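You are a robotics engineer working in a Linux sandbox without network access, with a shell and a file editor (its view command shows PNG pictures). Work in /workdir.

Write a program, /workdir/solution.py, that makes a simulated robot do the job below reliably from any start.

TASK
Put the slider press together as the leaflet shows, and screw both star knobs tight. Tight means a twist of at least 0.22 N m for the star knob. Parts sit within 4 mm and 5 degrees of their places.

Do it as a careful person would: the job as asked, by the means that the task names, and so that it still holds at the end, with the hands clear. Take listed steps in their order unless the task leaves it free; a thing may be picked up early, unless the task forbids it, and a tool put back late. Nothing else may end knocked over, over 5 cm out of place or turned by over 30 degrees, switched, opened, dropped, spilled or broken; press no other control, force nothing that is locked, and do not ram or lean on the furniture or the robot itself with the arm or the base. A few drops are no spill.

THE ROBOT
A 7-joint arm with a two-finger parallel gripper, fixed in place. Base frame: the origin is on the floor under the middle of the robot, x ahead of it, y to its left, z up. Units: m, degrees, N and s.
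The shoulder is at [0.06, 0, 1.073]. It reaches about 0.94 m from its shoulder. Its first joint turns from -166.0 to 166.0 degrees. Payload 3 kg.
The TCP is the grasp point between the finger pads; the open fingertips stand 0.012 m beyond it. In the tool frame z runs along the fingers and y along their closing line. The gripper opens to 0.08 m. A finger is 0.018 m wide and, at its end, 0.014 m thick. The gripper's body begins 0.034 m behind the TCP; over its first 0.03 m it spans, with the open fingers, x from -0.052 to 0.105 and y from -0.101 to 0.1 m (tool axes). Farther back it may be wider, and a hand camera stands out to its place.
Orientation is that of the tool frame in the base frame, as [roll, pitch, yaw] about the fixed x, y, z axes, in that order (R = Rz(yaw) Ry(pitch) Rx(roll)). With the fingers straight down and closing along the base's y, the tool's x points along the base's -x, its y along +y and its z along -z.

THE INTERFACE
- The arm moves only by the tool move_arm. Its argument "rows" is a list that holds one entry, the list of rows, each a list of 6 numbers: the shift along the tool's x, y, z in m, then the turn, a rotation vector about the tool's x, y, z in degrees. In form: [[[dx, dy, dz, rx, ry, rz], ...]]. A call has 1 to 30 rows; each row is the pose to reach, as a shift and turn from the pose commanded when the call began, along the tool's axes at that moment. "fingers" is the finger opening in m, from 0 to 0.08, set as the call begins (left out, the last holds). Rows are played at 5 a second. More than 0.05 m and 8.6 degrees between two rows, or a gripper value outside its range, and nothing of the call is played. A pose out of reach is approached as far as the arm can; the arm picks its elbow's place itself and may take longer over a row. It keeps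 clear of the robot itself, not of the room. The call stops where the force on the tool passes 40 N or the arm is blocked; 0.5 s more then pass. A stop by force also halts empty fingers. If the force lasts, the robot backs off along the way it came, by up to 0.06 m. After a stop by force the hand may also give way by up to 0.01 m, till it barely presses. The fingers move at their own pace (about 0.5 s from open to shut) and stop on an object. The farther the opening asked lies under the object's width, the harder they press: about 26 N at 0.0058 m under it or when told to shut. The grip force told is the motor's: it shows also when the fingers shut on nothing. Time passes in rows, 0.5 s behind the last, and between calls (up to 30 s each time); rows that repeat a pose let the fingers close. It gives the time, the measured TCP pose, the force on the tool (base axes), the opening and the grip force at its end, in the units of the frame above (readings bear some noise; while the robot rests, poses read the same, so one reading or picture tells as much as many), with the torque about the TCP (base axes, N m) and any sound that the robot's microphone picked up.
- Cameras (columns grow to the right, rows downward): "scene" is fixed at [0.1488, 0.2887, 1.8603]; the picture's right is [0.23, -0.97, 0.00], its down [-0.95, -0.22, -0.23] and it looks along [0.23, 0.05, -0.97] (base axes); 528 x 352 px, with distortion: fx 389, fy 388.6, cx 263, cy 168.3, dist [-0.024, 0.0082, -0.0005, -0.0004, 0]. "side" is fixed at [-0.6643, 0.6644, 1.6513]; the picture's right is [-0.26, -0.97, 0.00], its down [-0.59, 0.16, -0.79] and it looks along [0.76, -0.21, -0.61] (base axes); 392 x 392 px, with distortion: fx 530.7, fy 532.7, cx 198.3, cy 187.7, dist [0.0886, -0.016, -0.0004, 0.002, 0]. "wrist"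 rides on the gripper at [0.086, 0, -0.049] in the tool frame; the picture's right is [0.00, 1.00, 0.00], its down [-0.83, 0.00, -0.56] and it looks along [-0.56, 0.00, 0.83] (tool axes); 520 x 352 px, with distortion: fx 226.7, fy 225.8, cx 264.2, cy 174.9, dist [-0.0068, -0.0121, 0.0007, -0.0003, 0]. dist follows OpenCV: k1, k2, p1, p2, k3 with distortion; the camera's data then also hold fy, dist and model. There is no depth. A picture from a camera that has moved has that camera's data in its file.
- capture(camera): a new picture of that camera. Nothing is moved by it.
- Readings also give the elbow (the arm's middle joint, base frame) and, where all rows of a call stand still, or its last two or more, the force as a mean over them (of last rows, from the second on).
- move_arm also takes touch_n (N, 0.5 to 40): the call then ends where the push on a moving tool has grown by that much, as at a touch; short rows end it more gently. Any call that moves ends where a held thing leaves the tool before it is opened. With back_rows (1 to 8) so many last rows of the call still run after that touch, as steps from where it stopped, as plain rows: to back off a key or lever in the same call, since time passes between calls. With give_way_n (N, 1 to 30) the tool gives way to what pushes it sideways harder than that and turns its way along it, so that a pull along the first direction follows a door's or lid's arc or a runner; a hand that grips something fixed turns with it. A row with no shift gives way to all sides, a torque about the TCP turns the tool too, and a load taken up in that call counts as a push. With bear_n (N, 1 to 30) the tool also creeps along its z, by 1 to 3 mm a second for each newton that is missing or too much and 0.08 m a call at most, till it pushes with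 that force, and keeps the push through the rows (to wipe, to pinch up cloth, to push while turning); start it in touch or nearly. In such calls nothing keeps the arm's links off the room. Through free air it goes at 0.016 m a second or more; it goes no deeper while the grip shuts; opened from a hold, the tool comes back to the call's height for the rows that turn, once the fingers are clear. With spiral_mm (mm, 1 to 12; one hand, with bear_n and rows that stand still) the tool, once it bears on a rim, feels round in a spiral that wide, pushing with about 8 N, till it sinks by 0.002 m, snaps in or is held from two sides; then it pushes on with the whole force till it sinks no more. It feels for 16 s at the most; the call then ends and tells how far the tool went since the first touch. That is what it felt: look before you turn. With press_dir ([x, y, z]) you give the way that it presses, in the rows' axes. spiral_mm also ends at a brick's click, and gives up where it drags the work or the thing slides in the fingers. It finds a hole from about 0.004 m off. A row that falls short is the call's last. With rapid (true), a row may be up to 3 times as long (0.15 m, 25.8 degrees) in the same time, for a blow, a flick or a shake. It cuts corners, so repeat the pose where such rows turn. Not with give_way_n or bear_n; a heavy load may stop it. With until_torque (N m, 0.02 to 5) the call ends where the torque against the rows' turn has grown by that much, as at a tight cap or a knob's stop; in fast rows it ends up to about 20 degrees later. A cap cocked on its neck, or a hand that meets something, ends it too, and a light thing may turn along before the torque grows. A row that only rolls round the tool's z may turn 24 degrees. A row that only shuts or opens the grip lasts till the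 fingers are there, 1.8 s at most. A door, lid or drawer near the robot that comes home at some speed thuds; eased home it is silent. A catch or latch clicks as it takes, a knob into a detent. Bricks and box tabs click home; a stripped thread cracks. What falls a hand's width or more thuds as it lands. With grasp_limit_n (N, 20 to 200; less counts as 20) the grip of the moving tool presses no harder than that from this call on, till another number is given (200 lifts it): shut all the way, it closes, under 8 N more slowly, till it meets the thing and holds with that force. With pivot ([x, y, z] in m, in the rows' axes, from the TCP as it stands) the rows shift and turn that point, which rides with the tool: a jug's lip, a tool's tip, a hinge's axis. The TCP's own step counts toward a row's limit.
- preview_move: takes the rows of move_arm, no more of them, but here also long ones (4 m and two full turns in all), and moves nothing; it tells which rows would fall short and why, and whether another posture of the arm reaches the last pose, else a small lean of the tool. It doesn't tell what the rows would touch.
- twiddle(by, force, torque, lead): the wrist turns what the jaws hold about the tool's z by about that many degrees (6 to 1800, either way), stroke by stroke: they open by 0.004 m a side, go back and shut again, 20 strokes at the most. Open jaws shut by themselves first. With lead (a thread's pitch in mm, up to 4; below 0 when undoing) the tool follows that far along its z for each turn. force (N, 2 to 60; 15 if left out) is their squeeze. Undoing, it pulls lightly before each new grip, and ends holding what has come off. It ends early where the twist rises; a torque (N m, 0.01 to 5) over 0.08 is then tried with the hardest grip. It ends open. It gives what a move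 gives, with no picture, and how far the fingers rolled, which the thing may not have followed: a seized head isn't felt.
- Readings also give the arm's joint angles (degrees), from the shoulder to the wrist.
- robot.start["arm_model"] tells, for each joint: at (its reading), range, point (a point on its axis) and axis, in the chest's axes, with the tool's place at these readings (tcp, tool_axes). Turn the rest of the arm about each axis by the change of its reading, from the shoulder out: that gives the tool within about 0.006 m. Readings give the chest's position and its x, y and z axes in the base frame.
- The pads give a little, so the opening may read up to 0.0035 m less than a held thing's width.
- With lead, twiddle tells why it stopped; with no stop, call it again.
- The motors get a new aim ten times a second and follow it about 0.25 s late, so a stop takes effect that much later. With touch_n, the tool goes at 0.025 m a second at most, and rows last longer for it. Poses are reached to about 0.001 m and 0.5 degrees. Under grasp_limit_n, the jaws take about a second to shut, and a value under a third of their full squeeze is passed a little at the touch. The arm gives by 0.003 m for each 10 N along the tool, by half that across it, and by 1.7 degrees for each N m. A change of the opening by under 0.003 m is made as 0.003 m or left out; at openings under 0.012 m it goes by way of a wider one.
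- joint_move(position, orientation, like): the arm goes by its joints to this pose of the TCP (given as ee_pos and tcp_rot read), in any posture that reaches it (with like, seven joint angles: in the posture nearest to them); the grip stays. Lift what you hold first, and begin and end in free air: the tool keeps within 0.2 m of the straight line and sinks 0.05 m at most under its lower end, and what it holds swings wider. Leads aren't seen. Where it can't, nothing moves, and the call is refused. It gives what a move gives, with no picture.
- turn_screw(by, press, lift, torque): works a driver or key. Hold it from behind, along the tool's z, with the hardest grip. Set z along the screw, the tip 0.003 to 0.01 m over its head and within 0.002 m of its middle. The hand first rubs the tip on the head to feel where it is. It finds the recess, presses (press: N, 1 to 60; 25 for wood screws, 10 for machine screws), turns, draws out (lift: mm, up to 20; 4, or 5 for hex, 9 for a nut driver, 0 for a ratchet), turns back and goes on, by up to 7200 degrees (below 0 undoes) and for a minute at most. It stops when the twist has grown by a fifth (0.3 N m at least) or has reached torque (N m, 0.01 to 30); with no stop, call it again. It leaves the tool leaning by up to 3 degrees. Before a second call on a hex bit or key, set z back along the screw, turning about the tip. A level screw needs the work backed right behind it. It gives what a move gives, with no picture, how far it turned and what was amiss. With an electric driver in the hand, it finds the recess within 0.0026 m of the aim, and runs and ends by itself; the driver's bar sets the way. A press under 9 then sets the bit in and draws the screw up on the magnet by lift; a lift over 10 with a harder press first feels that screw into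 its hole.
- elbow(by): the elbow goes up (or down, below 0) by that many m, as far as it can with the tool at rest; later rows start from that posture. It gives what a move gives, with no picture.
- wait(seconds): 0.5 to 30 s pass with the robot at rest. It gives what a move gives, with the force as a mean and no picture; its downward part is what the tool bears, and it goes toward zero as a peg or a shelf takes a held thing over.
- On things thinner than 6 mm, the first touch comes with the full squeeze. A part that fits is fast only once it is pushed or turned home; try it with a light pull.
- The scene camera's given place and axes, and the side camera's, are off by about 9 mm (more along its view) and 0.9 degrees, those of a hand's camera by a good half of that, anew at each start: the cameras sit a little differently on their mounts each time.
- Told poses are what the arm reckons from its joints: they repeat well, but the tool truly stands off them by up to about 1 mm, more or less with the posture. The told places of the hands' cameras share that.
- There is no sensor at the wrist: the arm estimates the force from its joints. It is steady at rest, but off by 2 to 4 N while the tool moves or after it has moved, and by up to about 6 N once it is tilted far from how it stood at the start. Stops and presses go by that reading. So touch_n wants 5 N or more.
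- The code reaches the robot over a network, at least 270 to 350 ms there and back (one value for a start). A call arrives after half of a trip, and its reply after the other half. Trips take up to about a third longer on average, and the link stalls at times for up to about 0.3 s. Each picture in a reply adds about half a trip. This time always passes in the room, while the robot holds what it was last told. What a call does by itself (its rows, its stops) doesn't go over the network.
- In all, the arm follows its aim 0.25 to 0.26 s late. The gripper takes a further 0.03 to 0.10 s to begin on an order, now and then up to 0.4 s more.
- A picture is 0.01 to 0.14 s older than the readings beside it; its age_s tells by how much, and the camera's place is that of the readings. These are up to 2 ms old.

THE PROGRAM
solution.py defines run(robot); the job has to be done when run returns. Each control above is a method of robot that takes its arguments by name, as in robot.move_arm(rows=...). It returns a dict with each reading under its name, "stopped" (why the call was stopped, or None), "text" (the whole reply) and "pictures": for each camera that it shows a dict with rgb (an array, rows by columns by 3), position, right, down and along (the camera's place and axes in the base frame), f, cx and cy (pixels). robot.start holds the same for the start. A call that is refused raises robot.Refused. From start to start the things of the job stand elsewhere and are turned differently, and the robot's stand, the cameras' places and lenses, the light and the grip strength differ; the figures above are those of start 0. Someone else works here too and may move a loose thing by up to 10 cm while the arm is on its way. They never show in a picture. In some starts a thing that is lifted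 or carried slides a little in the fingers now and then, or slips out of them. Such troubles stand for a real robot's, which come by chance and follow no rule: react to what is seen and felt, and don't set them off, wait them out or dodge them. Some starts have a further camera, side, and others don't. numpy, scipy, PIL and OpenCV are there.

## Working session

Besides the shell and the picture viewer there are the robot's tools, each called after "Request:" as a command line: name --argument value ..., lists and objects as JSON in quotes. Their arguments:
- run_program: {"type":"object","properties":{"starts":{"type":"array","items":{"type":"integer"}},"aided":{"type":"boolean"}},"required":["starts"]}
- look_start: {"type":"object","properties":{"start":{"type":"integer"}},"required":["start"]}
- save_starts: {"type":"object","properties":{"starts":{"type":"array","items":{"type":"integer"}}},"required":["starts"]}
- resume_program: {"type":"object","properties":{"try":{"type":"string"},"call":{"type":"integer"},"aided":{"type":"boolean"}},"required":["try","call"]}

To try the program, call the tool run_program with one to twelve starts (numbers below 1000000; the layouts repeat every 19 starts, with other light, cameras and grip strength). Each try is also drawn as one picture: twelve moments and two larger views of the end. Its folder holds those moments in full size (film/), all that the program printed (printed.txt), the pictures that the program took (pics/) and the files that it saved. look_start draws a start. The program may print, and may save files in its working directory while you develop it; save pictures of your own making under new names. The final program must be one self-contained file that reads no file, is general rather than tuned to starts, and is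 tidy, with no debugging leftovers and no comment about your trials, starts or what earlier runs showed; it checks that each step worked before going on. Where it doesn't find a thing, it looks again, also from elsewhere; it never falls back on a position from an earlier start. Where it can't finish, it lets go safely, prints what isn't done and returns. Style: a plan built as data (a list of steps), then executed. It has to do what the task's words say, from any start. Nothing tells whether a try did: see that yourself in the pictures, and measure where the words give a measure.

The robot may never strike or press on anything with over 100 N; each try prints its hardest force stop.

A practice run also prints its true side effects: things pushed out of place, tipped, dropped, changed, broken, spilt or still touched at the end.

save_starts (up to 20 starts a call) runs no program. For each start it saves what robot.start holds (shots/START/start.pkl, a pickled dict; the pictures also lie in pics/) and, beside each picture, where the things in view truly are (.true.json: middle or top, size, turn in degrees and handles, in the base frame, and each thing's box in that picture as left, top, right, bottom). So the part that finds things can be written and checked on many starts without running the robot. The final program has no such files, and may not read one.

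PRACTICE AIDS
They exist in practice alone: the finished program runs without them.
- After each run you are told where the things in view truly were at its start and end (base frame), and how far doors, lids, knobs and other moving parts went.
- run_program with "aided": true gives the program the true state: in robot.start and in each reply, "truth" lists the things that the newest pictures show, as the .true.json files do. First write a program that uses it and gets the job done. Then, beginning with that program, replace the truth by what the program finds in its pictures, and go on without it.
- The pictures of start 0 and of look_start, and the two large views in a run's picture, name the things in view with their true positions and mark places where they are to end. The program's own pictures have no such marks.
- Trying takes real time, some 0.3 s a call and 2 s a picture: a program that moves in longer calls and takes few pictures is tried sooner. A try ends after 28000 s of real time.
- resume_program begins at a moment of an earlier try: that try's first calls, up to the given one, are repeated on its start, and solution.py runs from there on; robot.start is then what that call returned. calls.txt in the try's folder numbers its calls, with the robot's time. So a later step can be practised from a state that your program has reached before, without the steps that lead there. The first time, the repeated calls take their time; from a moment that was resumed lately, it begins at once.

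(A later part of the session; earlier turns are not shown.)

```bash
cd /workdir; ls; cat build.sh; wc -l src/*.py
```

```text
ba.py
build.sh
cal.pkl
dev.py
devdrop.py
devflip.py
devflip2.py
devfoot.py
g1.py
g2.py
g3.py
g4.py
geo.py
h0.pkl
lib0.py
mkresume.py
mont.py
mot.py
old
pics
probe.py
runs
shots
sol.py
solution.py
src
start0
sum.sh
t1.py
t2.py
t3.py
t4.py
t5.py
t6.py
t7.py
tr.sh
tries.py
v
x0.pkl
#!/bin/sh
cd /workdir; cat src/[a-z]_*.py > sol.py; cat sol.py devfoot.py > solution.py
  298 src/a_model.py
  274 src/b_view.py
  159 src/c_arm.py
  120 src/d_bench.py
  456 src/e_job.py
 1307 total
```

```bash
cd /workdir; cat src/a_model.py src/b_view.py
```

```text
"""Assembles the slider press: finds the parts with the hand camera, seats them by touch, screws the knobs tight."""
from collections import Counter
from contextlib import suppress
from dataclasses import dataclass, field
from functools import cached_property
from itertools import product

import cv2
import numpy as np
from scipy.spatial.transform import Rotation

MM = 0.001
UP = np.array([0.0, 0.0, 1.0])
SHOULDER = np.array([0.06, 0.0, 1.073])
TABLE = 0.740
AMPLE = 30 * MM


# ---------------------------------------------------------------- geometry

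def turn(axes, degrees):
    return Rotation.from_euler(axes, degrees, degrees=True).as_matrix()


def heading(vector):
    return np.degrees(np.arctan2(vector[1], vector[0]))


def toward(degrees):
    angle = np.radians(degrees)
    return np.stack([np.cos(angle), np.sin(angle), 0 * angle], -1)


def grid(*axes):
    return np.stack(np.meshgrid(*axes, indexing="ij"), -1).reshape(-1, len(axes))


def span(half, step):
    count = int(round(half / step))
    return np.arange(-count, count + 1) * step


def hoop(radius, *heights):
    angle, z = grid(np.arange(0, 360, 30), heights).T
    return (radius * toward(angle) + z[:, None] * UP) * MM


def sheet(x, y, z):
    return grid(np.linspace(-x, x, 7), np.linspace(-y, y, 7), [z]) * MM


@dataclass
class Pose:
    p: np.ndarray = field(default_factory=lambda: np.zeros(3))
    R: np.ndarray = field(default_factory=lambda: np.eye(3))

    def __matmul__(self, other):
        return Pose(self.outer(other.p), self.R @ other.R)

    def inverse(self):
        return Pose(-self.p @ self.R, self.R.T)

    def outer(self, points):
        return points @ self.R.T + self.p

    def inner(self, points):
        return (points - self.p) @ self.R

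    def moved(self, shift, spin=(0, 0, 0)):
        return Pose(self.p + shift, Rotation.from_rotvec(spin).as_matrix() @ self.R)

    @property
    def yaw(self):
        return heading(self.R[:, 0])

    @property
    def lean(self):
        return np.degrees(np.arccos(np.clip(self.R[2, 2], -1, 1)))


def upright(x, y, z, yaw=0.0):
    return Pose(np.array([x, y, z], float), turn("z", yaw))


def slab(start, ray, low, high):
    ray = np.where(abs(ray) < 1e-9, 1e-9, ray)
    a, b = (low - start) / ray, (high - start) / ray
    return np.minimum(a, b), np.maximum(a, b)


def corner_distance(gaps):
    return np.linalg.norm(np.maximum(gaps, 0), axis=-1) + np.minimum(gaps.max(-1), 0)


SKIN = 0.5 * MM


class Round:
    """A cylindrical body in a thing's own frame (sizes in mm); its edges are its two flanks."""

    def __init__(self, radius, low, high, x=0, y=0):
        self.radius, self.low, self.high = radius * MM, low * MM, high * MM
        self.middle = np.array([x, y, 0]) * MM
        self.corners = self.middle + hoop(radius, low, high)

    def distance(self, points):
        side = np.linalg.norm((points - self.middle)[..., :2], axis=-1) - self.radius
        return corner_distance(np.stack([side, np.maximum(self.low - points[..., 2], points[..., 2] - self.high)], -1))

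    def hides(self, points, eye):
        start, ray = (points - self.middle)[:, :2], eye - points
        a, b = (ray[:, :2] ** 2).sum(1) + 1e-12, (ray[:, :2] * start).sum(1)
        root = np.sqrt(np.maximum(b * b - a * ((start ** 2).sum(1) - (self.radius - SKIN) ** 2), 0))
        first, last = slab(points[:, 2], ray[:, 2], self.low + SKIN, self.high - SKIN)
        return np.maximum(np.maximum(first, (-b - root) / a), 0) < np.minimum(np.minimum(last, (-b + root) / a), 1)

    def edge(self, eye):
        sight = (eye - self.middle)[:2]
        spread = np.degrees(np.arccos(self.radius / max(self.radius, np.linalg.norm(sight))))
        side, z = grid([-spread, spread], np.arange(self.low + 3 * MM, self.high - 2 * MM, 4 * MM)).T
        return self.middle + self.radius * toward(heading(sight) + side) + z[:, None] * UP, np.tile(UP, (len(z), 1))


class Block:
    """A box-shaped body in a thing's own frame (spans in mm), leaning back by some degrees."""

    def __init__(self, x, y, z, lean=0):
        self.low, self.high = np.sort(np.array([x, y, z], float)).T * MM
        self.axes = turn("x", -lean)
        self.corners = grid(x, y, z) * MM @ self.axes.T

    def distance(self, points):
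        points = points @ self.axes
        return corner_distance(np.maximum(self.low - points, points - self.high))

    def hides(self, points, eye):
        first, last = slab(points @ self.axes, (eye - points) @ self.axes, self.low + SKIN, self.high - SKIN)
        return np.maximum(first.max(1), 0) < np.minimum(last.min(1), 1)


class Circle:
    """A level circular edge, six-lobed for a star (sizes in mm)."""

    def __init__(self, radius, z, x=0, y=0, lobes=0):
        angle = np.linspace(0, 360, int(10 + radius * (2.4 if lobes else 1.3)), endpoint=False)
        wave = np.radians(6 * angle)[:, None]
        reach = radius + lobes * np.cos(wave)
        self.points = (np.array([x, y, z]) + reach * toward(angle)) * MM
        self.along = toward(angle + 90) - 6 * lobes * np.sin(wave) / reach * toward(angle)

    def edge(self, eye):
        return self.points, self.along


class Path(Circle):
    """Straight edges from corner to corner (in mm), sampled short of the corners."""

    def __init__(self, *corners):
        points, along = [], []
        for start, end in zip(np.array(corners[:-1], float), np.array(corners[1:], float)):
            length = np.linalg.norm(end - start)
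            shares = np.linspace(0.05, 0.95, int(length / 6))[:, None]
            points.append(start + shares * (end - start))
            along.append(0 * shares + (end - start) / length)
        self.points, self.along = np.vstack(points) * MM, np.vstack(along)


def frame(x, y, z):
    return Path((x, y, z), (-x, y, z), (-x, -y, z), (x, -y, z), (x, y, z))


# ---------------------------------------------------------------- the things

@dataclass(eq=False)
class Kind:
    """What a thing looks like. The first edge is the one to search by; the patch shows the thing's colour.

    Period is the turn after which it looks the same (0 for round things); leans are those at which to look for it if it falls;
    underside has the edges by which to tell that it has overturned.
    """
    name: str
    bodies: list
    edges: list = ()
    colour: str = ""
    patch: np.ndarray = None
    period: int = 0
    leans: tuple = (0,)
    underside: list = ()

    @cached_property
    def hull(self):
        return np.vstack([body.corners for body in self.bodies])

    @cached_property
    def middle(self):
        return (self.hull.min(0) + self.hull.max(0)) / 2

    @cached_property
    def size(self):
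        return np.linalg.norm(self.hull - self.middle, axis=1).max()

    @cached_property
    def overturned(self):
        """The move that turns the thing upside down and leaves its first body where it is."""
        return Pose(2 * self.bodies[0].corners.mean(0), turn("y", 180))

    def resting(self, axes, spot):
        """The pose with these axes that has its middle over the spot and its lowest point at the spot's height."""
        return Pose(spot - np.r_[(axes @ self.middle)[:2], (self.hull @ axes[2]).min()], axes)


PEGS = [(44, 43), (44, -43), (-44, 43), (-44, -43)]
POSTS = [(103.5, 0), (-103.5, 0)]
SHAFTS = [Round(4.8, 18, 84, *at) for at in POSTS] + [Round(3.9, 84, 107, *at) for at in POSTS]

BASE = Kind("base", [Block((-123.6, 123.6), (-83.6, 83.6), (0, 17)), Block((-122, 122), (-82, 82), (0, 18)),
                     *[Round(5, 18, 23, *at) for at in PEGS], *SHAFTS],
            [frame(123.6, 83.6, 16.7), *[Circle(5, 22.5, *at) for at in PEGS], *[Circle(5, 18.2, *at) for at in PEGS], *SHAFTS],
            "steel", grid(span(112, 16), [-77, -68, 68, 77], [18]) * MM, 180)
DISC = Kind("floor disc", [Round(25.6, 0, 11.6)], [Circle(25.5, 11.4), Circle(25.5, 0.4), Round(25.5, 0, 12)],
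            "white", hoop(17, 6), leans=(0, 20, 40, 60, 75, 90), underside=[Circle(5.7, 0)])
RING = Kind("ring", [Round(29.6, 0, 38)], [Circle(29.5, 37.6), Circle(29.7, 0.3), Round(29.6, 0, 38)],
            "red", hoop(28.5, 12, 26), leans=(0, 18, 36, 54, 72, 90))
PUNCH = Kind("punch", [Round(25.5, 0, 9), Round(12, 9, 45), Round(6, 45, 69)],
             [Circle(25.5, 8.8), Circle(25.3, 0.4), Circle(11.9, 44.4), Round(12, 9, 45), Round(5.8, 45, 64)],
             "steel", np.vstack([hoop(19, 9), hoop(7, 30)]), leans=(0, 18, 36, 54, 72, 90, 110, 130, 155))
SLEEVE = Kind("sleeve", [Round(10.3, 0, 62)], [Circle(10.3, 61.6), Circle(10.3, 0.3), Circle(5.8, 61.6), Round(10.2, 0, 62)],
              "brass", hoop(7, 12, 28, 44), leans=(0, 25, 45, 60, 75, 90))
PLATE = Kind("pressure plate", [Block((-118.7, 118.7), (-57.7, 57.7), (0, 10)), Round(12, 10, 29), Round(14, 29, 45)],
             [frame(118.7, 57.7, 9.8), *[Circle(7, 10, *at) for at in PEGS], *[Circle(5.7, 10, *at) for at in POSTS],
              Circle(13.7, 44.6), Round(12.2, 10, 29), Round(14, 29, 45)], "black", sheet(105, 48, 10), 180, (0, 12))
KNOB = Kind("star knob", [Round(15, 8, 22), Round(10, 0, 8)],
            [Circle(16.1, 21.6, lobes=1.4), Circle(16.2, 8.4, lobes=1.4), Circle(4.3, 22)],
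            "blue", hoop(10, 15), 60, (0, 22, 46, 68, 90, 120, 150, 180), underside=[Circle(9.8, 0.2), Circle(4.3, 0)])
TRAY = [Block((-133, 133), (-162, 162), (0, 4)),
        *[Block((s * 128, s * 133), (-162, 162), (0, 12)) for s in (-1, 1)],
        *[Block((-133, 133), (s * 157, s * 162), (0, 12)) for s in (-1, 1)]]
PINS = [Round(4, 0, 18, s * x, s * -108) for x in (-30, 92) for s in (-1, 1)]
GREY_TRAY = Kind("grey tray", TRAY, [frame(133, 162, 12)], "grey", sheet(120, 150, 4), 180)
TEAL_TRAY = Kind("teal tray", TRAY + PINS, [frame(133, 162, 12)], "teal", sheet(120, 150, 4), 180)
LEAFLET = Kind("leaflet", [Block((-300, 300), (0, 120), (0, 300), lean=26)], [Path((-210, 0, 1), (210, 0, 1))],
               "paper", grid(np.arange(-200, 201, 25), [-1], [6, 12, 100]) @ turn("x", -27).T * MM, 180)


def finger_bodies(opening):
    half = opening / MM / 2
    shape = [(9.5, 0.5, 17, -14, 13), (12, 1, 30, -45, -4), (12, 1, 60, -45, -16)]
    return [Block((-x, x), (s * (half + near), s * (half + far)), (low, high)) for x, near, far, low, high in shape for s in (-1, 1)]


@dataclass(eq=False)
class Thing:
    """A thing at a pose. Its riders are things that sit on it, with poses in its frame."""
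    kind: Kind
    pose: Pose
    riders: list = field(default_factory=list)

    @property
    def middle(self):
        return self.pose.outer(self.kind.middle)

    def pieces(self):
        return [(self.kind, self.pose)] + [(rider.kind, self.pose @ rider.pose) for rider in self.riders]

    def hides(self, points, eye):
        hidden, rays = np.zeros(len(points), bool), points - eye
        for kind, pose in self.pieces():
            beside = np.linalg.norm(np.cross(rays, pose.outer(kind.middle) - eye), axis=1) / np.linalg.norm(rays, axis=1)
            near = beside < kind.size
            if near.any():
                hidden[near] |= np.any([body.hides(pose.inner(points[near]), pose.inner(eye)) for body in kind.bodies], 0)
        return hidden

    def distance(self, points):
        """How far each point is from the thing, counted up to AMPLE."""
        gaps = np.full(len(points), AMPLE)
        for kind, pose in self.pieces():
            near = np.linalg.norm(points - pose.outer(kind.middle), axis=1) < kind.size + AMPLE
            if near.any():
                gaps[near] = np.min([gaps[near], *(body.distance(pose.inner(points[near])) for body in kind.bodies)], 0)
        return gaps

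    def overlaps(self, other):
        cores = ((a.pose.outer(0.6 * a.kind.hull + 0.4 * a.kind.middle), b) for a, b in ((self, other), (other, self)))
        return any(thing.distance(core).min() < 0 for core, thing in cores)

    def outline(self, view, others=()):
        """The edge points that the view can see, with the image normal of each."""
        points, along = [], []
        for kind, pose in self.pieces():
            for places, directions in (edge.edge(pose.inner(view.camera.p)) for edge in kind.edges):
                points.append(pose.outer(places))
                along.append(directions @ pose.R.T)
        points, along = np.vstack(points), np.vstack(along)
        seen = view.shows(points, {self, *others})
        points, along = points[seen], along[seen]
        tangent = view.project(points + 0.1 * MM * along) - view.project(points)
        return points, tangent[:, ::-1] * [1, -1] / np.linalg.norm(tangent, axis=1, keepdims=True)


# ---------------------------------------------------------------- pictures

SIGHT = 0.6


def sample(image, uv):
    flat = uv.reshape(-1, 2)
    padded = np.zeros((len(flat) // 1024 * 1024 + 1024, 2), np.float32)
    padded[:len(flat)] = flat
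    values = cv2.remap(image, padded.reshape(-1, 1024, 2), None, cv2.INTER_LINEAR, borderMode=cv2.BORDER_REPLICATE)
    return values.reshape(len(padded), -1)[:len(flat)].reshape(uv.shape[:-1] + image.shape[2:])


def ramp(value, zero, one):
    return np.clip((value - zero) / (one - zero), 0, 1)


def strength(contrast):
    return contrast ** 2 / (contrast ** 2 + 0.04 ** 2)


# How well a pixel fits each colour, from log red/green, log blue/green and log brightness, all relative to the table top.
COLOURS = {
    "red": lambda r, b, v: ramp(r, 0.35, 0.7) * ramp(b, -0.5, -0.3),
    "blue": lambda r, b, v: ramp(b, 0.45, 0.7),
    "brass": lambda r, b, v: ramp(b, -0.25, -0.5) * ramp(b + 0.9 * r, -0.25, -0.5),
    "steel": lambda r, b, v: ramp(abs(r + 0.14), 0.3, 0.18) * ramp(b - 0.15 * v, 0.03, 0.1) * ramp(v, -1.4, -0.9),
    "paper": lambda r, b, v: COLOURS["steel"](r, b, v) * ramp(v, -0.6, -0.2),
    "white": lambda r, b, v: ramp(abs(r + 0.14), 0.25, 0.15) * ramp(b, 0.0, 0.08) * ramp(v, -0.2, 0.15),
    "black": lambda r, b, v: ramp(abs(r + 0.1), 0.36, 0.22) * ramp(abs(b - 0.18), 0.45, 0.3) * ramp(v, -0.6, -1.0),
    "grey": lambda r, b, v: ramp(abs(r + 0.16), 0.25, 0.15) * ramp(b - 0.15 * v, 0.14, 0.22),
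    "teal": lambda r, b, v: np.maximum(ramp(r, -0.25, -0.4) * ramp(b, 0.6, 0.45), 0.6 * COLOURS["black"](r, b, v)),
}


@dataclass
class Rig:
    """What is learnt about the hand camera: the correction of its told place, and how it renders the table's colour."""
    mount: Pose = field(default_factory=Pose)
    table_tints: list = field(default_factory=list)
    calibrated: bool = False


class View:
    """One picture of the hand camera, with the pose of the tool when it was taken."""

    def __init__(self, picture, tool, opening, rig):
        axes = np.array([picture["right"], picture["down"], picture["along"]], float).T
        self.told = Pose(np.array(picture["position"], float), Rotation.from_matrix(axes).as_matrix())
        self.tool, self.rig = tool, rig
        self.fingers = Thing(Kind("fingers", finger_bodies(opening)), tool)
        self.focal = np.array([picture["f"], picture.get("fy", picture["f"])], float)
        self.centre = np.array([picture["cx"], picture["cy"]], float)
        self.lens = list(picture.get("dist", [0, 0, 0, 0]))[:4]
        self.rgb = np.asarray(picture["rgb"], np.float32)
        self.size = np.array(self.rgb.shape[1::-1])
        light = cv2.GaussianBlur((self.rgb + 25) ** 2, (0, 0), 0.7)
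        level = cv2.GaussianBlur(light.mean(2), (0, 0), 5)[..., None]
        self.slopes = [cv2.Sobel(light, cv2.CV_32F, dx, 1 - dx, scale=1 / 16) / level for dx in (1, 0)]
        self.tone = np.log(cv2.GaussianBlur(self.rgb, (0, 0), 0.8) + 4)
        self.tint = self.tone @ np.float32([[1, 0, 1 / 3], [-1, -1, 1 / 3], [0, 1, 1 / 3]])
        r, b, v = np.moveaxis(self.tint, -1, 0)
        wooden = (r > 0.03) & (r < 0.5) & (b < -0.15) & (b > -0.7) & (v > np.percentile(v, 40))
        if wooden.mean() > 0.15:
            rig.table_tints.append(np.median(self.tint[wooden], 0))

    @property
    def camera(self):
        return self.told @ self.rig.mount

    def project(self, points):
        q = self.camera.inner(points)
        x, y = np.moveaxis(np.clip(q[..., :2] / np.maximum(q[..., 2:], MM), -1.5, 1.5), -1, 0)
        k1, k2, p1, p2 = self.lens
        r2 = x * x + y * y
        radial = 1 + r2 * (k1 + k2 * r2)
        return self.centre + self.focal * np.stack([x * radial + 2 * p1 * x * y + p2 * (r2 + 2 * x * x),
                                                    y * radial + 2 * p2 * x * y + p1 * (r2 + 2 * y * y)], -1)

    def shows(self, points, things=()):
        """Which points are in the picture, near enough to make out, and hidden by neither the fingers nor the things."""
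        uv, eye = self.project(points), self.camera.p
        seen = ((uv > 3) & (uv < self.size - 4)).all(-1) & (np.linalg.norm(points - eye, axis=-1) < SIGHT)
        for thing in (self.fingers, *things):
            if seen.any():
                seen[seen] = ~thing.hides(points[seen], eye)
        return seen

    def colour(self, name, points):
        table = np.median(self.rig.table_tints or [(0.2, -0.3, 4.7)], 0)
        return COLOURS[name](*np.moveaxis(sample(self.tint, self.project(points)) - table, -1, 0))

    def contrast(self, uv, normals):
        """How strong an edge with these normals is at these pixels."""
        gx, gy = (sample(slope, uv) for slope in self.slopes)
        nx, ny = normals[..., :1], normals[..., 1:]
        across = np.linalg.norm(gx * nx + gy * ny, axis=-1)
        return np.maximum(across - np.linalg.norm(gx * ny - gy * nx, axis=-1), 0)

    def edge_offsets(self, uv, normals, reach):
        """Distance in pixels along each normal to the best edge nearby, and that edge's strength."""
        steps = np.arange(-reach - 0.5, reach + 0.75, 0.5)
        gx, gy = (sample(slope, uv[:, None] + steps[:, None] * normals[:, None]) for slope in self.slopes)
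        profile = np.linalg.norm(gx * normals[:, None, :1] + gy * normals[:, None, 1:], axis=-1)
        before, here, after = profile[:, :-2], profile[:, 1:-1], profile[:, 2:]
        peaks = here * (here >= before) * (here > after)
        rows, best = np.arange(len(uv)), (peaks * np.exp(-(steps[1:-1] / reach) ** 2)).argmax(1)
        bend = np.minimum(before - 2 * here + after, -1e-6)[rows, best]
        offsets = steps[1:-1][best] + np.clip(0.25 * (before - after)[rows, best] / bend, -0.5, 0.5)
        found = self.contrast(uv + offsets[:, None] * normals, normals)
        return offsets, strength(found) * (peaks[rows, best] > 0)


# ---------------------------------------------------------------- fitting and finding

ON_TABLE = np.array([0.02, 0.02, 0, 0, 0, 0.2])
FREE = np.array([0.02, 0.02, 0.02, 0.3, 0.3, 0.3])
SLIDING = np.array([0, 0, 0.003, 0, 0, 0])
SWINGING = np.array([0.003, 0.0005, 0.003, 0.005, 0.05, 0.05])
NEAR, FAR = (4, 3, 2, 1.5, 1.5), (14, 12, 10, 8, 6, 4, 3, 2, 1.5)
MOUNT_SLACK = np.array([0.006, 0.006, 0.006, 0.012, 0.012, 0.012])


def refine(things, views, others=(), slack=ON_TABLE, axes=np.eye(3), mount_slack=0, reaches=NEAR):
    """Moves the things (and the camera mount, given slack) until their outlines lie on the pictures' edges.

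    Slack is the prior spread of the shifts along and the spins about the axes; zero holds one fixed.
    """
    rig = views[0].rig
    spread = np.r_[np.broadcast_to(slack, (len(things), 6)).ravel(), mount_slack * np.ones(6)]
    total = np.zeros(len(spread))
    for reach in reaches:
        matrix, vector = np.eye(len(spread)), -total
        for view in views:
            camera = view.camera
            for k, thing in enumerate(things):
                points, normals = thing.outline(view, [*things, *others])
                if not len(points):
                    continue
                offsets, weights = view.edge_offsets(view.project(points), normals, reach)
                weights = 2 * weights / (1 + (offsets / (0.3 * reach)) ** 2)
                q = camera.inner(points)
                pull = normals * view.focal / q[:, 2:]
                pull = np.c_[pull, -(pull * q[:, :2]).sum(1) / q[:, 2]]
                push = pull @ camera.R.T
                index = np.r_[6 * k:6 * k + 6, -6:0]
                rows = np.c_[push @ axes, np.cross(points - thing.pose.p, push) @ axes, -pull, np.cross(pull, q)] * spread[index]
                matrix[np.ix_(index, index)] += rows.T @ (rows * weights[:, None])
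                vector[index] += rows.T @ (offsets * weights)
        step = np.linalg.solve(matrix, vector)
        total += step
        *changes, last = (step * spread).reshape(-1, 6)
        for thing, change in zip(things, changes):
            thing.pose = thing.pose.moved(axes @ change[:3], axes @ change[3:])
        rig.mount = rig.mount @ Pose().moved(last[:3], last[3:])


def outline_fit(thing, views, others=(), prior=0.0):
    """From 0 to 1: how much of the thing's visible outline lies on edges; near the prior where little is visible."""
    edges = [np.full(5, prior)]
    for view in views:
        points, normals = thing.outline(view, others)
        if len(points):
            offsets, weights = view.edge_offsets(view.project(points), normals, 1.5)
            edges.append(weights * ramp(abs(offsets), 2, 1))
    return np.concatenate(edges).mean()


def evidence(thing, views, others=()):
    """The outline's fit, lessened where the thing's patch does not have its colour."""
    others = [other for other in others if other is not thing] + [Thing(*piece) for piece in thing.pieces()[1:]]
    patch = thing.pose.outer(thing.kind.patch)
    colours = [view.colour(thing.kind.colour, patch)[view.shows(patch, others)] for view in views]
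    return outline_fit(thing, views, others) * ramp(np.concatenate([[0], *colours]).mean(), 0.1, 0.7)


def underside_shows(part, views, others):
    """Above zero if the edges of the part's underside are where its pose has them, below if they are in sight but missing."""
    marks = Thing(Kind("underside", part.kind.bodies, part.kind.underside), part.pose)
    return outline_fit(marks, views, others, prior=0.4) - 0.4 if part.kind.underside else 0.0


def candidates(kind, views, middle, half, floor, count):
    """Upright poses in a square about the middle where the kind's first edge and its colour show, best first."""
    edge = kind.edges[0]
    extent = np.linalg.norm(edge.points[:, :2], axis=1).max()
    cell = max(2 * MM, extent / 45)
    steps = span(half + extent, cell)
    points = grid(middle[0] + steps, middle[1] + steps, [floor + edge.points[0, 2]])
    shape = (len(steps), len(steps))
    votes, cover = np.zeros(shape, np.complex64), np.zeros(shape, np.float32)
    for view in views:
        seen = view.shows(points)
        flat = np.zeros((len(points), 3), np.float32)
        flat[seen] = sample(view.tone, view.project(points[seen]))
        seen = cv2.erode(seen.reshape(shape).astype(np.uint8), np.ones((3, 3)))
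        gx, gy = (cv2.Sobel(flat.reshape(*shape, 3), cv2.CV_32F, 1 - dx, dx, scale=1 / 8) for dx in (1, 0))
        doubled = ((gx + 1j * gy) ** 2).sum(2)
        votes += seen * doubled / (abs(doubled) + 0.06 ** 2)
        cover += seen
    votes /= np.maximum(cover, 1)
    best, best_yaw = np.full(shape, -1.0), np.zeros(shape)
    radius = int(extent / cell) + 1
    for yaw in heading(middle - SHOULDER) - 90 + span(kind.period / 2, np.degrees(1.5 * cell / extent)):
        at = np.round((edge.points @ turn("z", yaw).T)[:, :2] / cell).astype(int) + radius
        kernel = np.zeros((2 * radius + 1,) * 2, np.complex64)
        np.add.at(kernel, tuple(at.T), -np.exp(2j * np.radians(heading(edge.along.T) + yaw)) / len(at))
        score = sum(cv2.filter2D(part(votes).copy(), -1, part(kernel).copy(), borderType=cv2.BORDER_CONSTANT) for part in (np.real, np.imag))
        best_yaw[score > best] = yaw
        best = np.maximum(best, score)
    peaks = np.flatnonzero((best == cv2.dilate(best, np.ones((5, 5)))) & (best > 0.15))
    peaks = peaks[abs(points[peaks, :2] - middle[:2]).max(1) <= half]
    poses = [upright(*points[k, :2], floor, best_yaw.flat[k]) for k in peaks]
    if not poses:
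        return []
    patches = np.array([pose.outer(kind.patch) for pose in poses])
    seen = np.array([view.shows(patches) for view in views])
    colour = (seen * [view.colour(kind.colour, patches) for view in views]).sum((0, 2)) / (seen.sum((0, 2)) + 1)
    score = best.flat[peaks] * colour
    return [poses[k] for k in np.argsort(-score)[:count] if score[k] > 0.08]


def align(thing, views, shifts, yaws=(0,), others=()):
    """Moves the thing by that shift and yaw with which its outline and colour suit the pictures best; returns how well."""
    axes, places = np.array([turn("z", yaw) @ thing.pose.R for yaw in yaws]), thing.pose.p + shifts
    placed = lambda points: (points @ axes.transpose(0, 2, 1))[:, None] + places[:, None]
    edges, colours = [np.zeros((len(axes), len(places), 5))], [np.zeros((len(axes), len(places), 1))]
    for view in views:
        points, normals = thing.outline(view, others)
        if len(points):
            edges.append(np.sqrt(view.contrast(view.project(placed(thing.pose.inner(points))), normals).clip(0, 0.2)))
            seen = view.shows(thing.pose.outer(thing.kind.patch), others)
            colours.append(view.colour(thing.kind.colour, placed(thing.kind.patch[seen])))
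    scores = np.concatenate(edges, -1).mean(-1) * (0.3 + np.concatenate(colours, -1).mean(-1))
    yaw, shift = np.unravel_index(scores.argmax(), scores.shape)
    thing.pose = Pose(places[shift], axes[yaw])
    return scores.max()


def square(half, step):
    return grid(span(half, step), span(half, step), [0])


def settle(thing, views, others=(), slack=ON_TABLE):
    """Fits a thing at rest that is known to within some 6 mm."""
    yaws = {0: [0], 60: span(25, 5)}.get(thing.kind.period, span(1.5, 0.5)) if abs(thing.pose.R[2, 2]) > 0.98 else [0]
    align(thing, views, square(6, 1.5 if thing.kind.period else 1) * MM, yaws, others)
    refine([thing], views, others, slack, reaches=NEAR[1:])


def settle_in_hand(part, view, others):
    """Fits a held part, which may have slid down between the pads; the plate may have swung as well."""
    slid = Thing(part.kind, part.pose)
    align(slid, [view], np.outer(np.arange(2, 14, 0.5), -MM * UP), others=others)
    for guess in (part, slid):
        refine([guess], [view], others, *((SWINGING, view.tool.R) if part.kind is PLATE else (SLIDING,)))
    if outline_fit(slid, [view], others) > outline_fit(part, [view], others) + 0.05:
        part.pose = slid.pose


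def lying(kind, views, spot, others):
    """The likeliest few poses of a part that rests, at any lean, within 15 mm of the spot."""
    guesses = []
    for lean in kind.leans:
        reach = kind.size * (1 if kind is PLATE else np.sin(np.radians(lean)))
        for yaw in np.linspace(0, 360, int(reach / (1.5 * MM)) + 1, endpoint=False):
            part = Thing(kind, kind.resting(turn("yz", (lean, yaw)), spot))
            guesses.append((align(part, views, square(15, 2.5) * MM, others=others), part))
    best = [part for _, part in sorted(guesses, key=lambda guess: -guess[0])[:3]]
    for part in best:
        refine([part], views, others, FREE)
    return best
```

```bash
cd /workdir; cat src/c_arm.py src/d_bench.py
```

```text
# ---------------------------------------------------------------- the arm

CAMERA_PLACE = np.array([0.086, 0.0, -0.049])
CAMERA_AXIS = np.array([-0.562, 0.0, 0.827])
FINGERS_DOWN = turn("y", 180)
ROLL_RANGE = (-85, 190)


class Trouble(Exception):
    """A step did not go as it should."""


def hand_axes(facing, tilt=0.0):
    """Fingers down, the camera looking along the facing; tilt swings the fingertips that way too."""
    return turn("yz", (180 - tilt, facing))


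def bearing(point):
    return heading(point - SHOULDER)


def roll_of(tool):
    """The tool's facing from straight outward, as the one of its equal angles that is nearest the last joint's range."""
    middle = sum(ROLL_RANGE) / 2
    return (heading(tool.R[:, 1]) - 90 - bearing(tool.p) - middle + 180) % 360 - 180 + middle


def path(start, goal, step):
    """Poses on the way to the goal: round the robot rather than past it, rolling the way that the last joint allows."""
    ends = np.array([(np.hypot(*(pose.p - SHOULDER)[:2]), pose.p[2], bearing(pose.p), bearing(pose.p) + roll_of(pose))
                     for pose in (start, goal)])
    leans = [turn("z", -facing) @ pose.R for facing, pose in zip(ends[:, 3], (start, goal))]
    swing = Rotation.from_matrix(leans[1] @ leans[0].T).as_rotvec()
    out, up, around, roll = change = ends[1] - ends[0]
    length = np.linalg.norm([out, up, np.radians(around) * ends[:, 0].max()])
    count = int(max(length / step, (abs(roll) + np.degrees(np.linalg.norm(swing))) / 8)) + 1
    poses = []
    for share in np.arange(1, count + 1) / count:
        radius, z, angle, facing = ends[0] + share * change
        axes = turn("z", facing) @ Rotation.from_rotvec(share * swing).as_matrix() @ leans[0]
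        poses.append(Pose(np.r_[SHOULDER[:2], z] + radius * toward(angle), axes))
    return poses


def casing(half_width, *corners):
    """Points over a part of the hand, from its cross-section in the tool's x and z (in mm)."""
    section = np.vstack([np.linspace(a, b, int(np.hypot(*np.subtract(a, b)) / 7) + 2) for a, b in zip(corners, corners[1:])])
    return np.array([(x, y, z) for x, z in section for y in span(half_width, 7)]) * MM


PALM = np.vstack([casing(105, (-37, -100), (-37, -33), (37, -33), (37, -100)),
                  casing(35, (-54, -100), (-54, -45), (-40, -33), (66, -33), (107, -54), (107, -100))])
BALL = np.vstack([hoop(65 * np.cos(angle), 65 * np.sin(angle)) @ turn("z", 100 * angle) for angle in span(1.5, 0.15)])


def finger_points(opening):
    profile = [(0, -6), (0, 3), (0, 12), (7, 12), (14, 12), (16, 3), (19, -5), (26, -13), (33, -20), (40, -27)]
    return np.array([(x, side * (opening / MM / 2 + y), z) for x in (-9, -3, 3, 9) for y, z in profile for side in (-1, 1)]) * MM


def hand_points(opening):
    return np.vstack([finger_points(opening), PALM])


class Arm:
    """The robot's controls in terms of poses. Positions are kept in the frame of the hand camera's told places."""

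    def __init__(self, robot):
        self.robot, self.reading, self.rig = robot, robot.start, Rig()
        self.offsets = []
        model = robot.start["arm_model"]
        shoulder, _, _, elbow, wrist, _, _ = np.array(model["point"])
        self.stretch = np.linalg.norm(elbow - shoulder) + np.linalg.norm(wrist - elbow)
        hand = np.array(model["tcp"]) - wrist
        self.hand_length = abs(hand @ model["axis"][6])
        self.hand_offset = np.sqrt(hand @ hand - self.hand_length ** 2)

    @property
    def tool(self):
        offset = np.mean(self.offsets[-8:], 0) if self.offsets else 0
        return Pose(np.array(self.reading["ee_pos"]) + offset, turn("xyz", self.reading["tcp_rot"]))

    @property
    def opening(self):
        return self.reading["grip_width"]

    def wrist(self, tool):
        return tool.outer(self.hand_offset * toward(heading(tool.inner(SHOULDER))) - self.hand_length * UP)

    def spare_reach(self, tool):
        return self.stretch - np.linalg.norm(self.wrist(tool) - SHOULDER)

    def wrist_points(self, tool):
        """Points over the wrist and the near end of the forearm."""
        wrist, aside = self.wrist(tool), tool.R @ toward(heading(tool.inner(SHOULDER)) + 90)
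        forearm = [wrist + share * (SHOULDER - wrist) + side * aside for share in (0, 0.1, 0.2) for side in (-0.06, 0.06)]
        return np.vstack([middle + BALL for middle in (tool.outer(-0.16 * UP), tool.outer(-0.22 * UP), *forearm)])

    def route(self, goal, z):
        """Stops from over the tool to over the goal, none lower than z; drawn in where the direct way is out of reach."""
        ends = [pose.moved(max(z - pose.p[2], 0) * UP) for pose in (self.tool, goal)]
        if min(map(self.spare_reach, path(*ends, 0.015))) > 8 * MM:
            return ends
        inner = [pose.moved(min(0.55 - np.hypot(*(pose.p - SHOULDER)[:2]), 0) * toward(bearing(pose.p))) for pose in ends]
        return [ends[0], *inner, ends[1]]

    def order(self, control, **arguments):
        """Calls one of the robot's controls; returns why it stopped, if it did."""
        try:
            self.reading = getattr(self.robot, control)(**arguments)
        except self.robot.Refused as refusal:
            raise Trouble(f"the robot refused: {refusal}") from refusal
        return self.reading["stopped"]

    def move(self, goal, step=0.045, **options):
        """Heads for the goal; returns why the robot stopped on the way, if it did."""
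        poses = path(self.tool, goal, step)
        per_call = 30 if (self.tool.R[:, 1] @ np.transpose([pose.R[:, 1] for pose in poses])).min() > -0.7 else 15
        for first in range(0, len(poses), per_call):
            steps = [self.tool.inverse() @ pose for pose in poses[first:first + per_call]]
            rows = [[*map(float, s.p), *map(float, Rotation.from_matrix(s.R).as_rotvec(degrees=True))] for s in steps]
            stopped = self.order("move_arm", rows=[rows], **options)
            if stopped:
                return stopped
        return None

    def miss(self, goal):
        return np.linalg.norm(self.tool.outer(0.05 * np.eye(3)) - goal.outer(0.05 * np.eye(3)), axis=1).max()

    def go(self, goal, within=6 * MM, **options):
        """A move that has to arrive; it is repeated once if it ends farther off than asked."""
        for _ in range(2):
            stopped = self.move(goal, **options)
            if stopped:
                raise Trouble(stopped)
            if self.miss(goal) < within:
                return
        if self.miss(goal) > 6 * MM:
            raise Trouble("the arm fell short of its aim")

    def rise(self, z):
        if z > self.tool.p[2] + MM:
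            self.go(self.tool.moved((z - self.tool.p[2]) * UP), step=0.03)

    def raise_elbow(self):
        """Brings an elbow that has swung aside back up, so that the forearm passes high over the table."""
        if abs((self.reading["elbow"] - SHOULDER) @ toward(bearing(self.wrist(self.tool)) + 90)) > 0.1:
            with suppress(Trouble):
                self.order("elbow", by=0.2)

    def grip(self, opening):
        self.order("move_arm", rows=[[[0.0] * 6] * 3], fingers=float(min(opening, 0.08)))

    def look(self):
        picture = self.robot.capture(camera="wrist")["pictures"]["wrist"]
        self.offsets.append(np.array(picture["position"]) - self.tool.R @ CAMERA_PLACE - self.reading["ee_pos"])
        return View(picture, self.tool, self.opening, self.rig)


# ---------------------------------------------------------------- what is on the table

CARRY = TABLE + 0.125
OVERHEAD = TABLE + 0.3
SEEN = 0.45


class Bench:
    """What the robot knows of the table: the base with what is seated on it, the fixtures and the loose parts."""

    def __init__(self):
        self.base, self.fixtures, self.loose = None, [], []

    def things(self, but=None):
        return [thing for thing in (self.base, *self.fixtures, *self.loose) if thing and thing is not but]

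    def parts(self, kind):
        return [part for part in self.loose if part.kind is kind]

    def trays(self):
        return [thing for thing in self.fixtures if thing.kind is not LEAFLET]

    def clearance(self, points, but=None):
        """The least room between the points and the table or the things on it."""
        return min([points[:, 2].min() - TABLE, *(thing.distance(points).min() for thing in self.things(but))])

    def floor(self, point, things):
        """The height of the topmost of these things, or of the table, at this place."""
        column = grid([point[0]], [point[1]], TABLE + np.arange(0.5, 130) * MM)
        solid = np.any([np.zeros(len(column)), *(thing.distance(column) < 0 for thing in things)], 0)
        return column[solid, 2].max(initial=TABLE - 0.5 * MM) + 0.5 * MM

    def confirm(self, thing, views, others=(), slack=ON_TABLE, needed=SEEN):
        """Fits a known thing to new views; keeps the new pose only if the thing shows there."""
        others = [*self.things(thing), *others]
        guesses = stayed, shifted = [Thing(thing.kind, thing.pose, thing.riders) for _ in range(2)]
        refine([stayed], views, others, slack, reaches=NEAR[1:])
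        settle(shifted, views, others, slack)
        fits = [outline_fit(guess, views, others) for guess in guesses]
        if max(fits) > needed:
            thing.pose = guesses[np.argmax(fits)].pose
        return max(fits) > needed

    def something_moved(self, view):
        """Whether a loose part that the view should show well is no longer in its place."""
        for part in self.loose:
            others, copy = self.things(part), Thing(part.kind, part.pose)
            in_sight = view.shows(part.pose.outer(part.kind.edges[0].points), others).mean()
            if in_sight > 0.9 and np.linalg.norm(part.pose.p - view.camera.p) < 0.3:
                refine([copy], [view], others)
                if outline_fit(copy, [view], others) < 0.7 * SEEN:
                    return True
        return False

    # Taking stock

    def find_large(self, kind, views, middle, half, known=None):
        """The one large thing of this kind near the middle, or None; of the known one it keeps the riders and the sense."""
        found = []
        for pose in candidates(kind, views, middle, half, TABLE, 2) + ([known.pose] if known else []):
            flipped = known is not None and pose.R[:, 0] @ known.pose.R[:, 0] < 0
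            found.append(Thing(kind, pose @ upright(0, 0, 0, 180 * flipped), known.riders if known else []))
            settle(found[-1], views)
        scores = [evidence(thing, views) for thing in found]
        return found[np.argmax(scores)] if found and max(scores) > 0.35 else None

    def find_fixtures(self, views, kinds=(LEAFLET, GREY_TRAY, TEAL_TRAY)):
        known = {thing.kind: thing for thing in self.fixtures}
        found = (self.find_large(kind, views, self.base.pose.p, 0.5) or known.get(kind) for kind in kinds)
        self.fixtures = [thing for thing in found if thing]

    def find_parts(self, views, wanted, expected):
        """Takes stock of the wanted parts that stand upright beside the base or are where they are expected."""
        parts = [Thing(part.kind, part.pose) for part in expected]
        for kind, count in wanted.items():
            for pose in candidates(kind, views, self.base.pose.p, 0.7, TABLE + 2 * MM, 2 * count + 8):
                if self.floor(pose.p, [self.base]) < TABLE + MM:
                    parts.append(Thing(kind, upright(*pose.p[:2], self.floor(pose.p, self.trays()), pose.yaw)))
        for part in parts:
            settle(part, views, [self.base])
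        self.loose = []
        for score, part in sorted(((evidence(part, views, [self.base]), part) for part in parts), key=lambda guess: -guess[0]):
            if score > SEEN and len(self.parts(part.kind)) < wanted[part.kind] and not any(map(part.overlaps, self.loose)):
                self.loose.append(part)

    def scan(self, kind, views, spots):
        """Guesses, best first, at a part that may have fallen anyhow at one of the spots."""
        guesses = []
        for spot in spots:
            others = [thing for thing in self.things() if np.linalg.norm(thing.middle - spot) < thing.kind.size + 0.15]
            floors = [self.floor(spot + shift, others) for shift in square(15, 15) * MM]
            for floor in {min(floors), *(floor for floor in floors if floors.count(floor) > 2)}:
                place = np.r_[spot[:2], floor]
                near = [view for view in views if view.shows(place[None] + 0.02 * UP, others).all()]
                near = sorted(near, key=lambda view: np.linalg.norm(view.camera.p - place))[:3]
                cloud = place + grid(span(15, 5), span(15, 5), [8, 16, 24]) * MM
                colours = [view.colour(kind.colour, cloud) * view.shows(cloud, others) for view in near]
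                if len(near) > 1 and np.sort(np.mean(colours, 0))[-10] > 0.6:
                    guesses += [(evidence(part, near, others), part) for part in lying(kind, near, place, others)]
        found = []
        for score, part in sorted(guesses, key=lambda guess: -guess[0]):
            if score > 0.8 * SEEN and not any(map(part.overlaps, self.loose + found)):
                found.append(part)
        return found

    def examine(self, part, views):
        """Fits a part to close views, leaning or (likelier) level, and either way up; says whether it shows."""
        kind, others, guesses = part.kind, self.things(part), []
        refine([part], views, others, FREE, reaches=FAR[3:])
        spot = np.r_[part.middle[:2], self.floor(part.middle, others)]
        for sense in [Pose()] + [kind.overturned] * bool(kind.underside):
            leaning, level = Thing(kind, part.pose @ sense), Thing(kind, kind.resting(turn("z", part.pose.yaw) @ sense.R, spot))
            refine([leaning], views, others, FREE)
            settle(level, views, others)
            guesses += [(evidence(guess, views, others) + 0.06 * (guess is level) + 0.3 * underside_shows(guess, views, others), guess.pose)
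                        for guess in (leaning, level)]
        part.pose = max(guesses, key=lambda guess: guess[0])[1]
        return evidence(part, views, others) > SEEN
```

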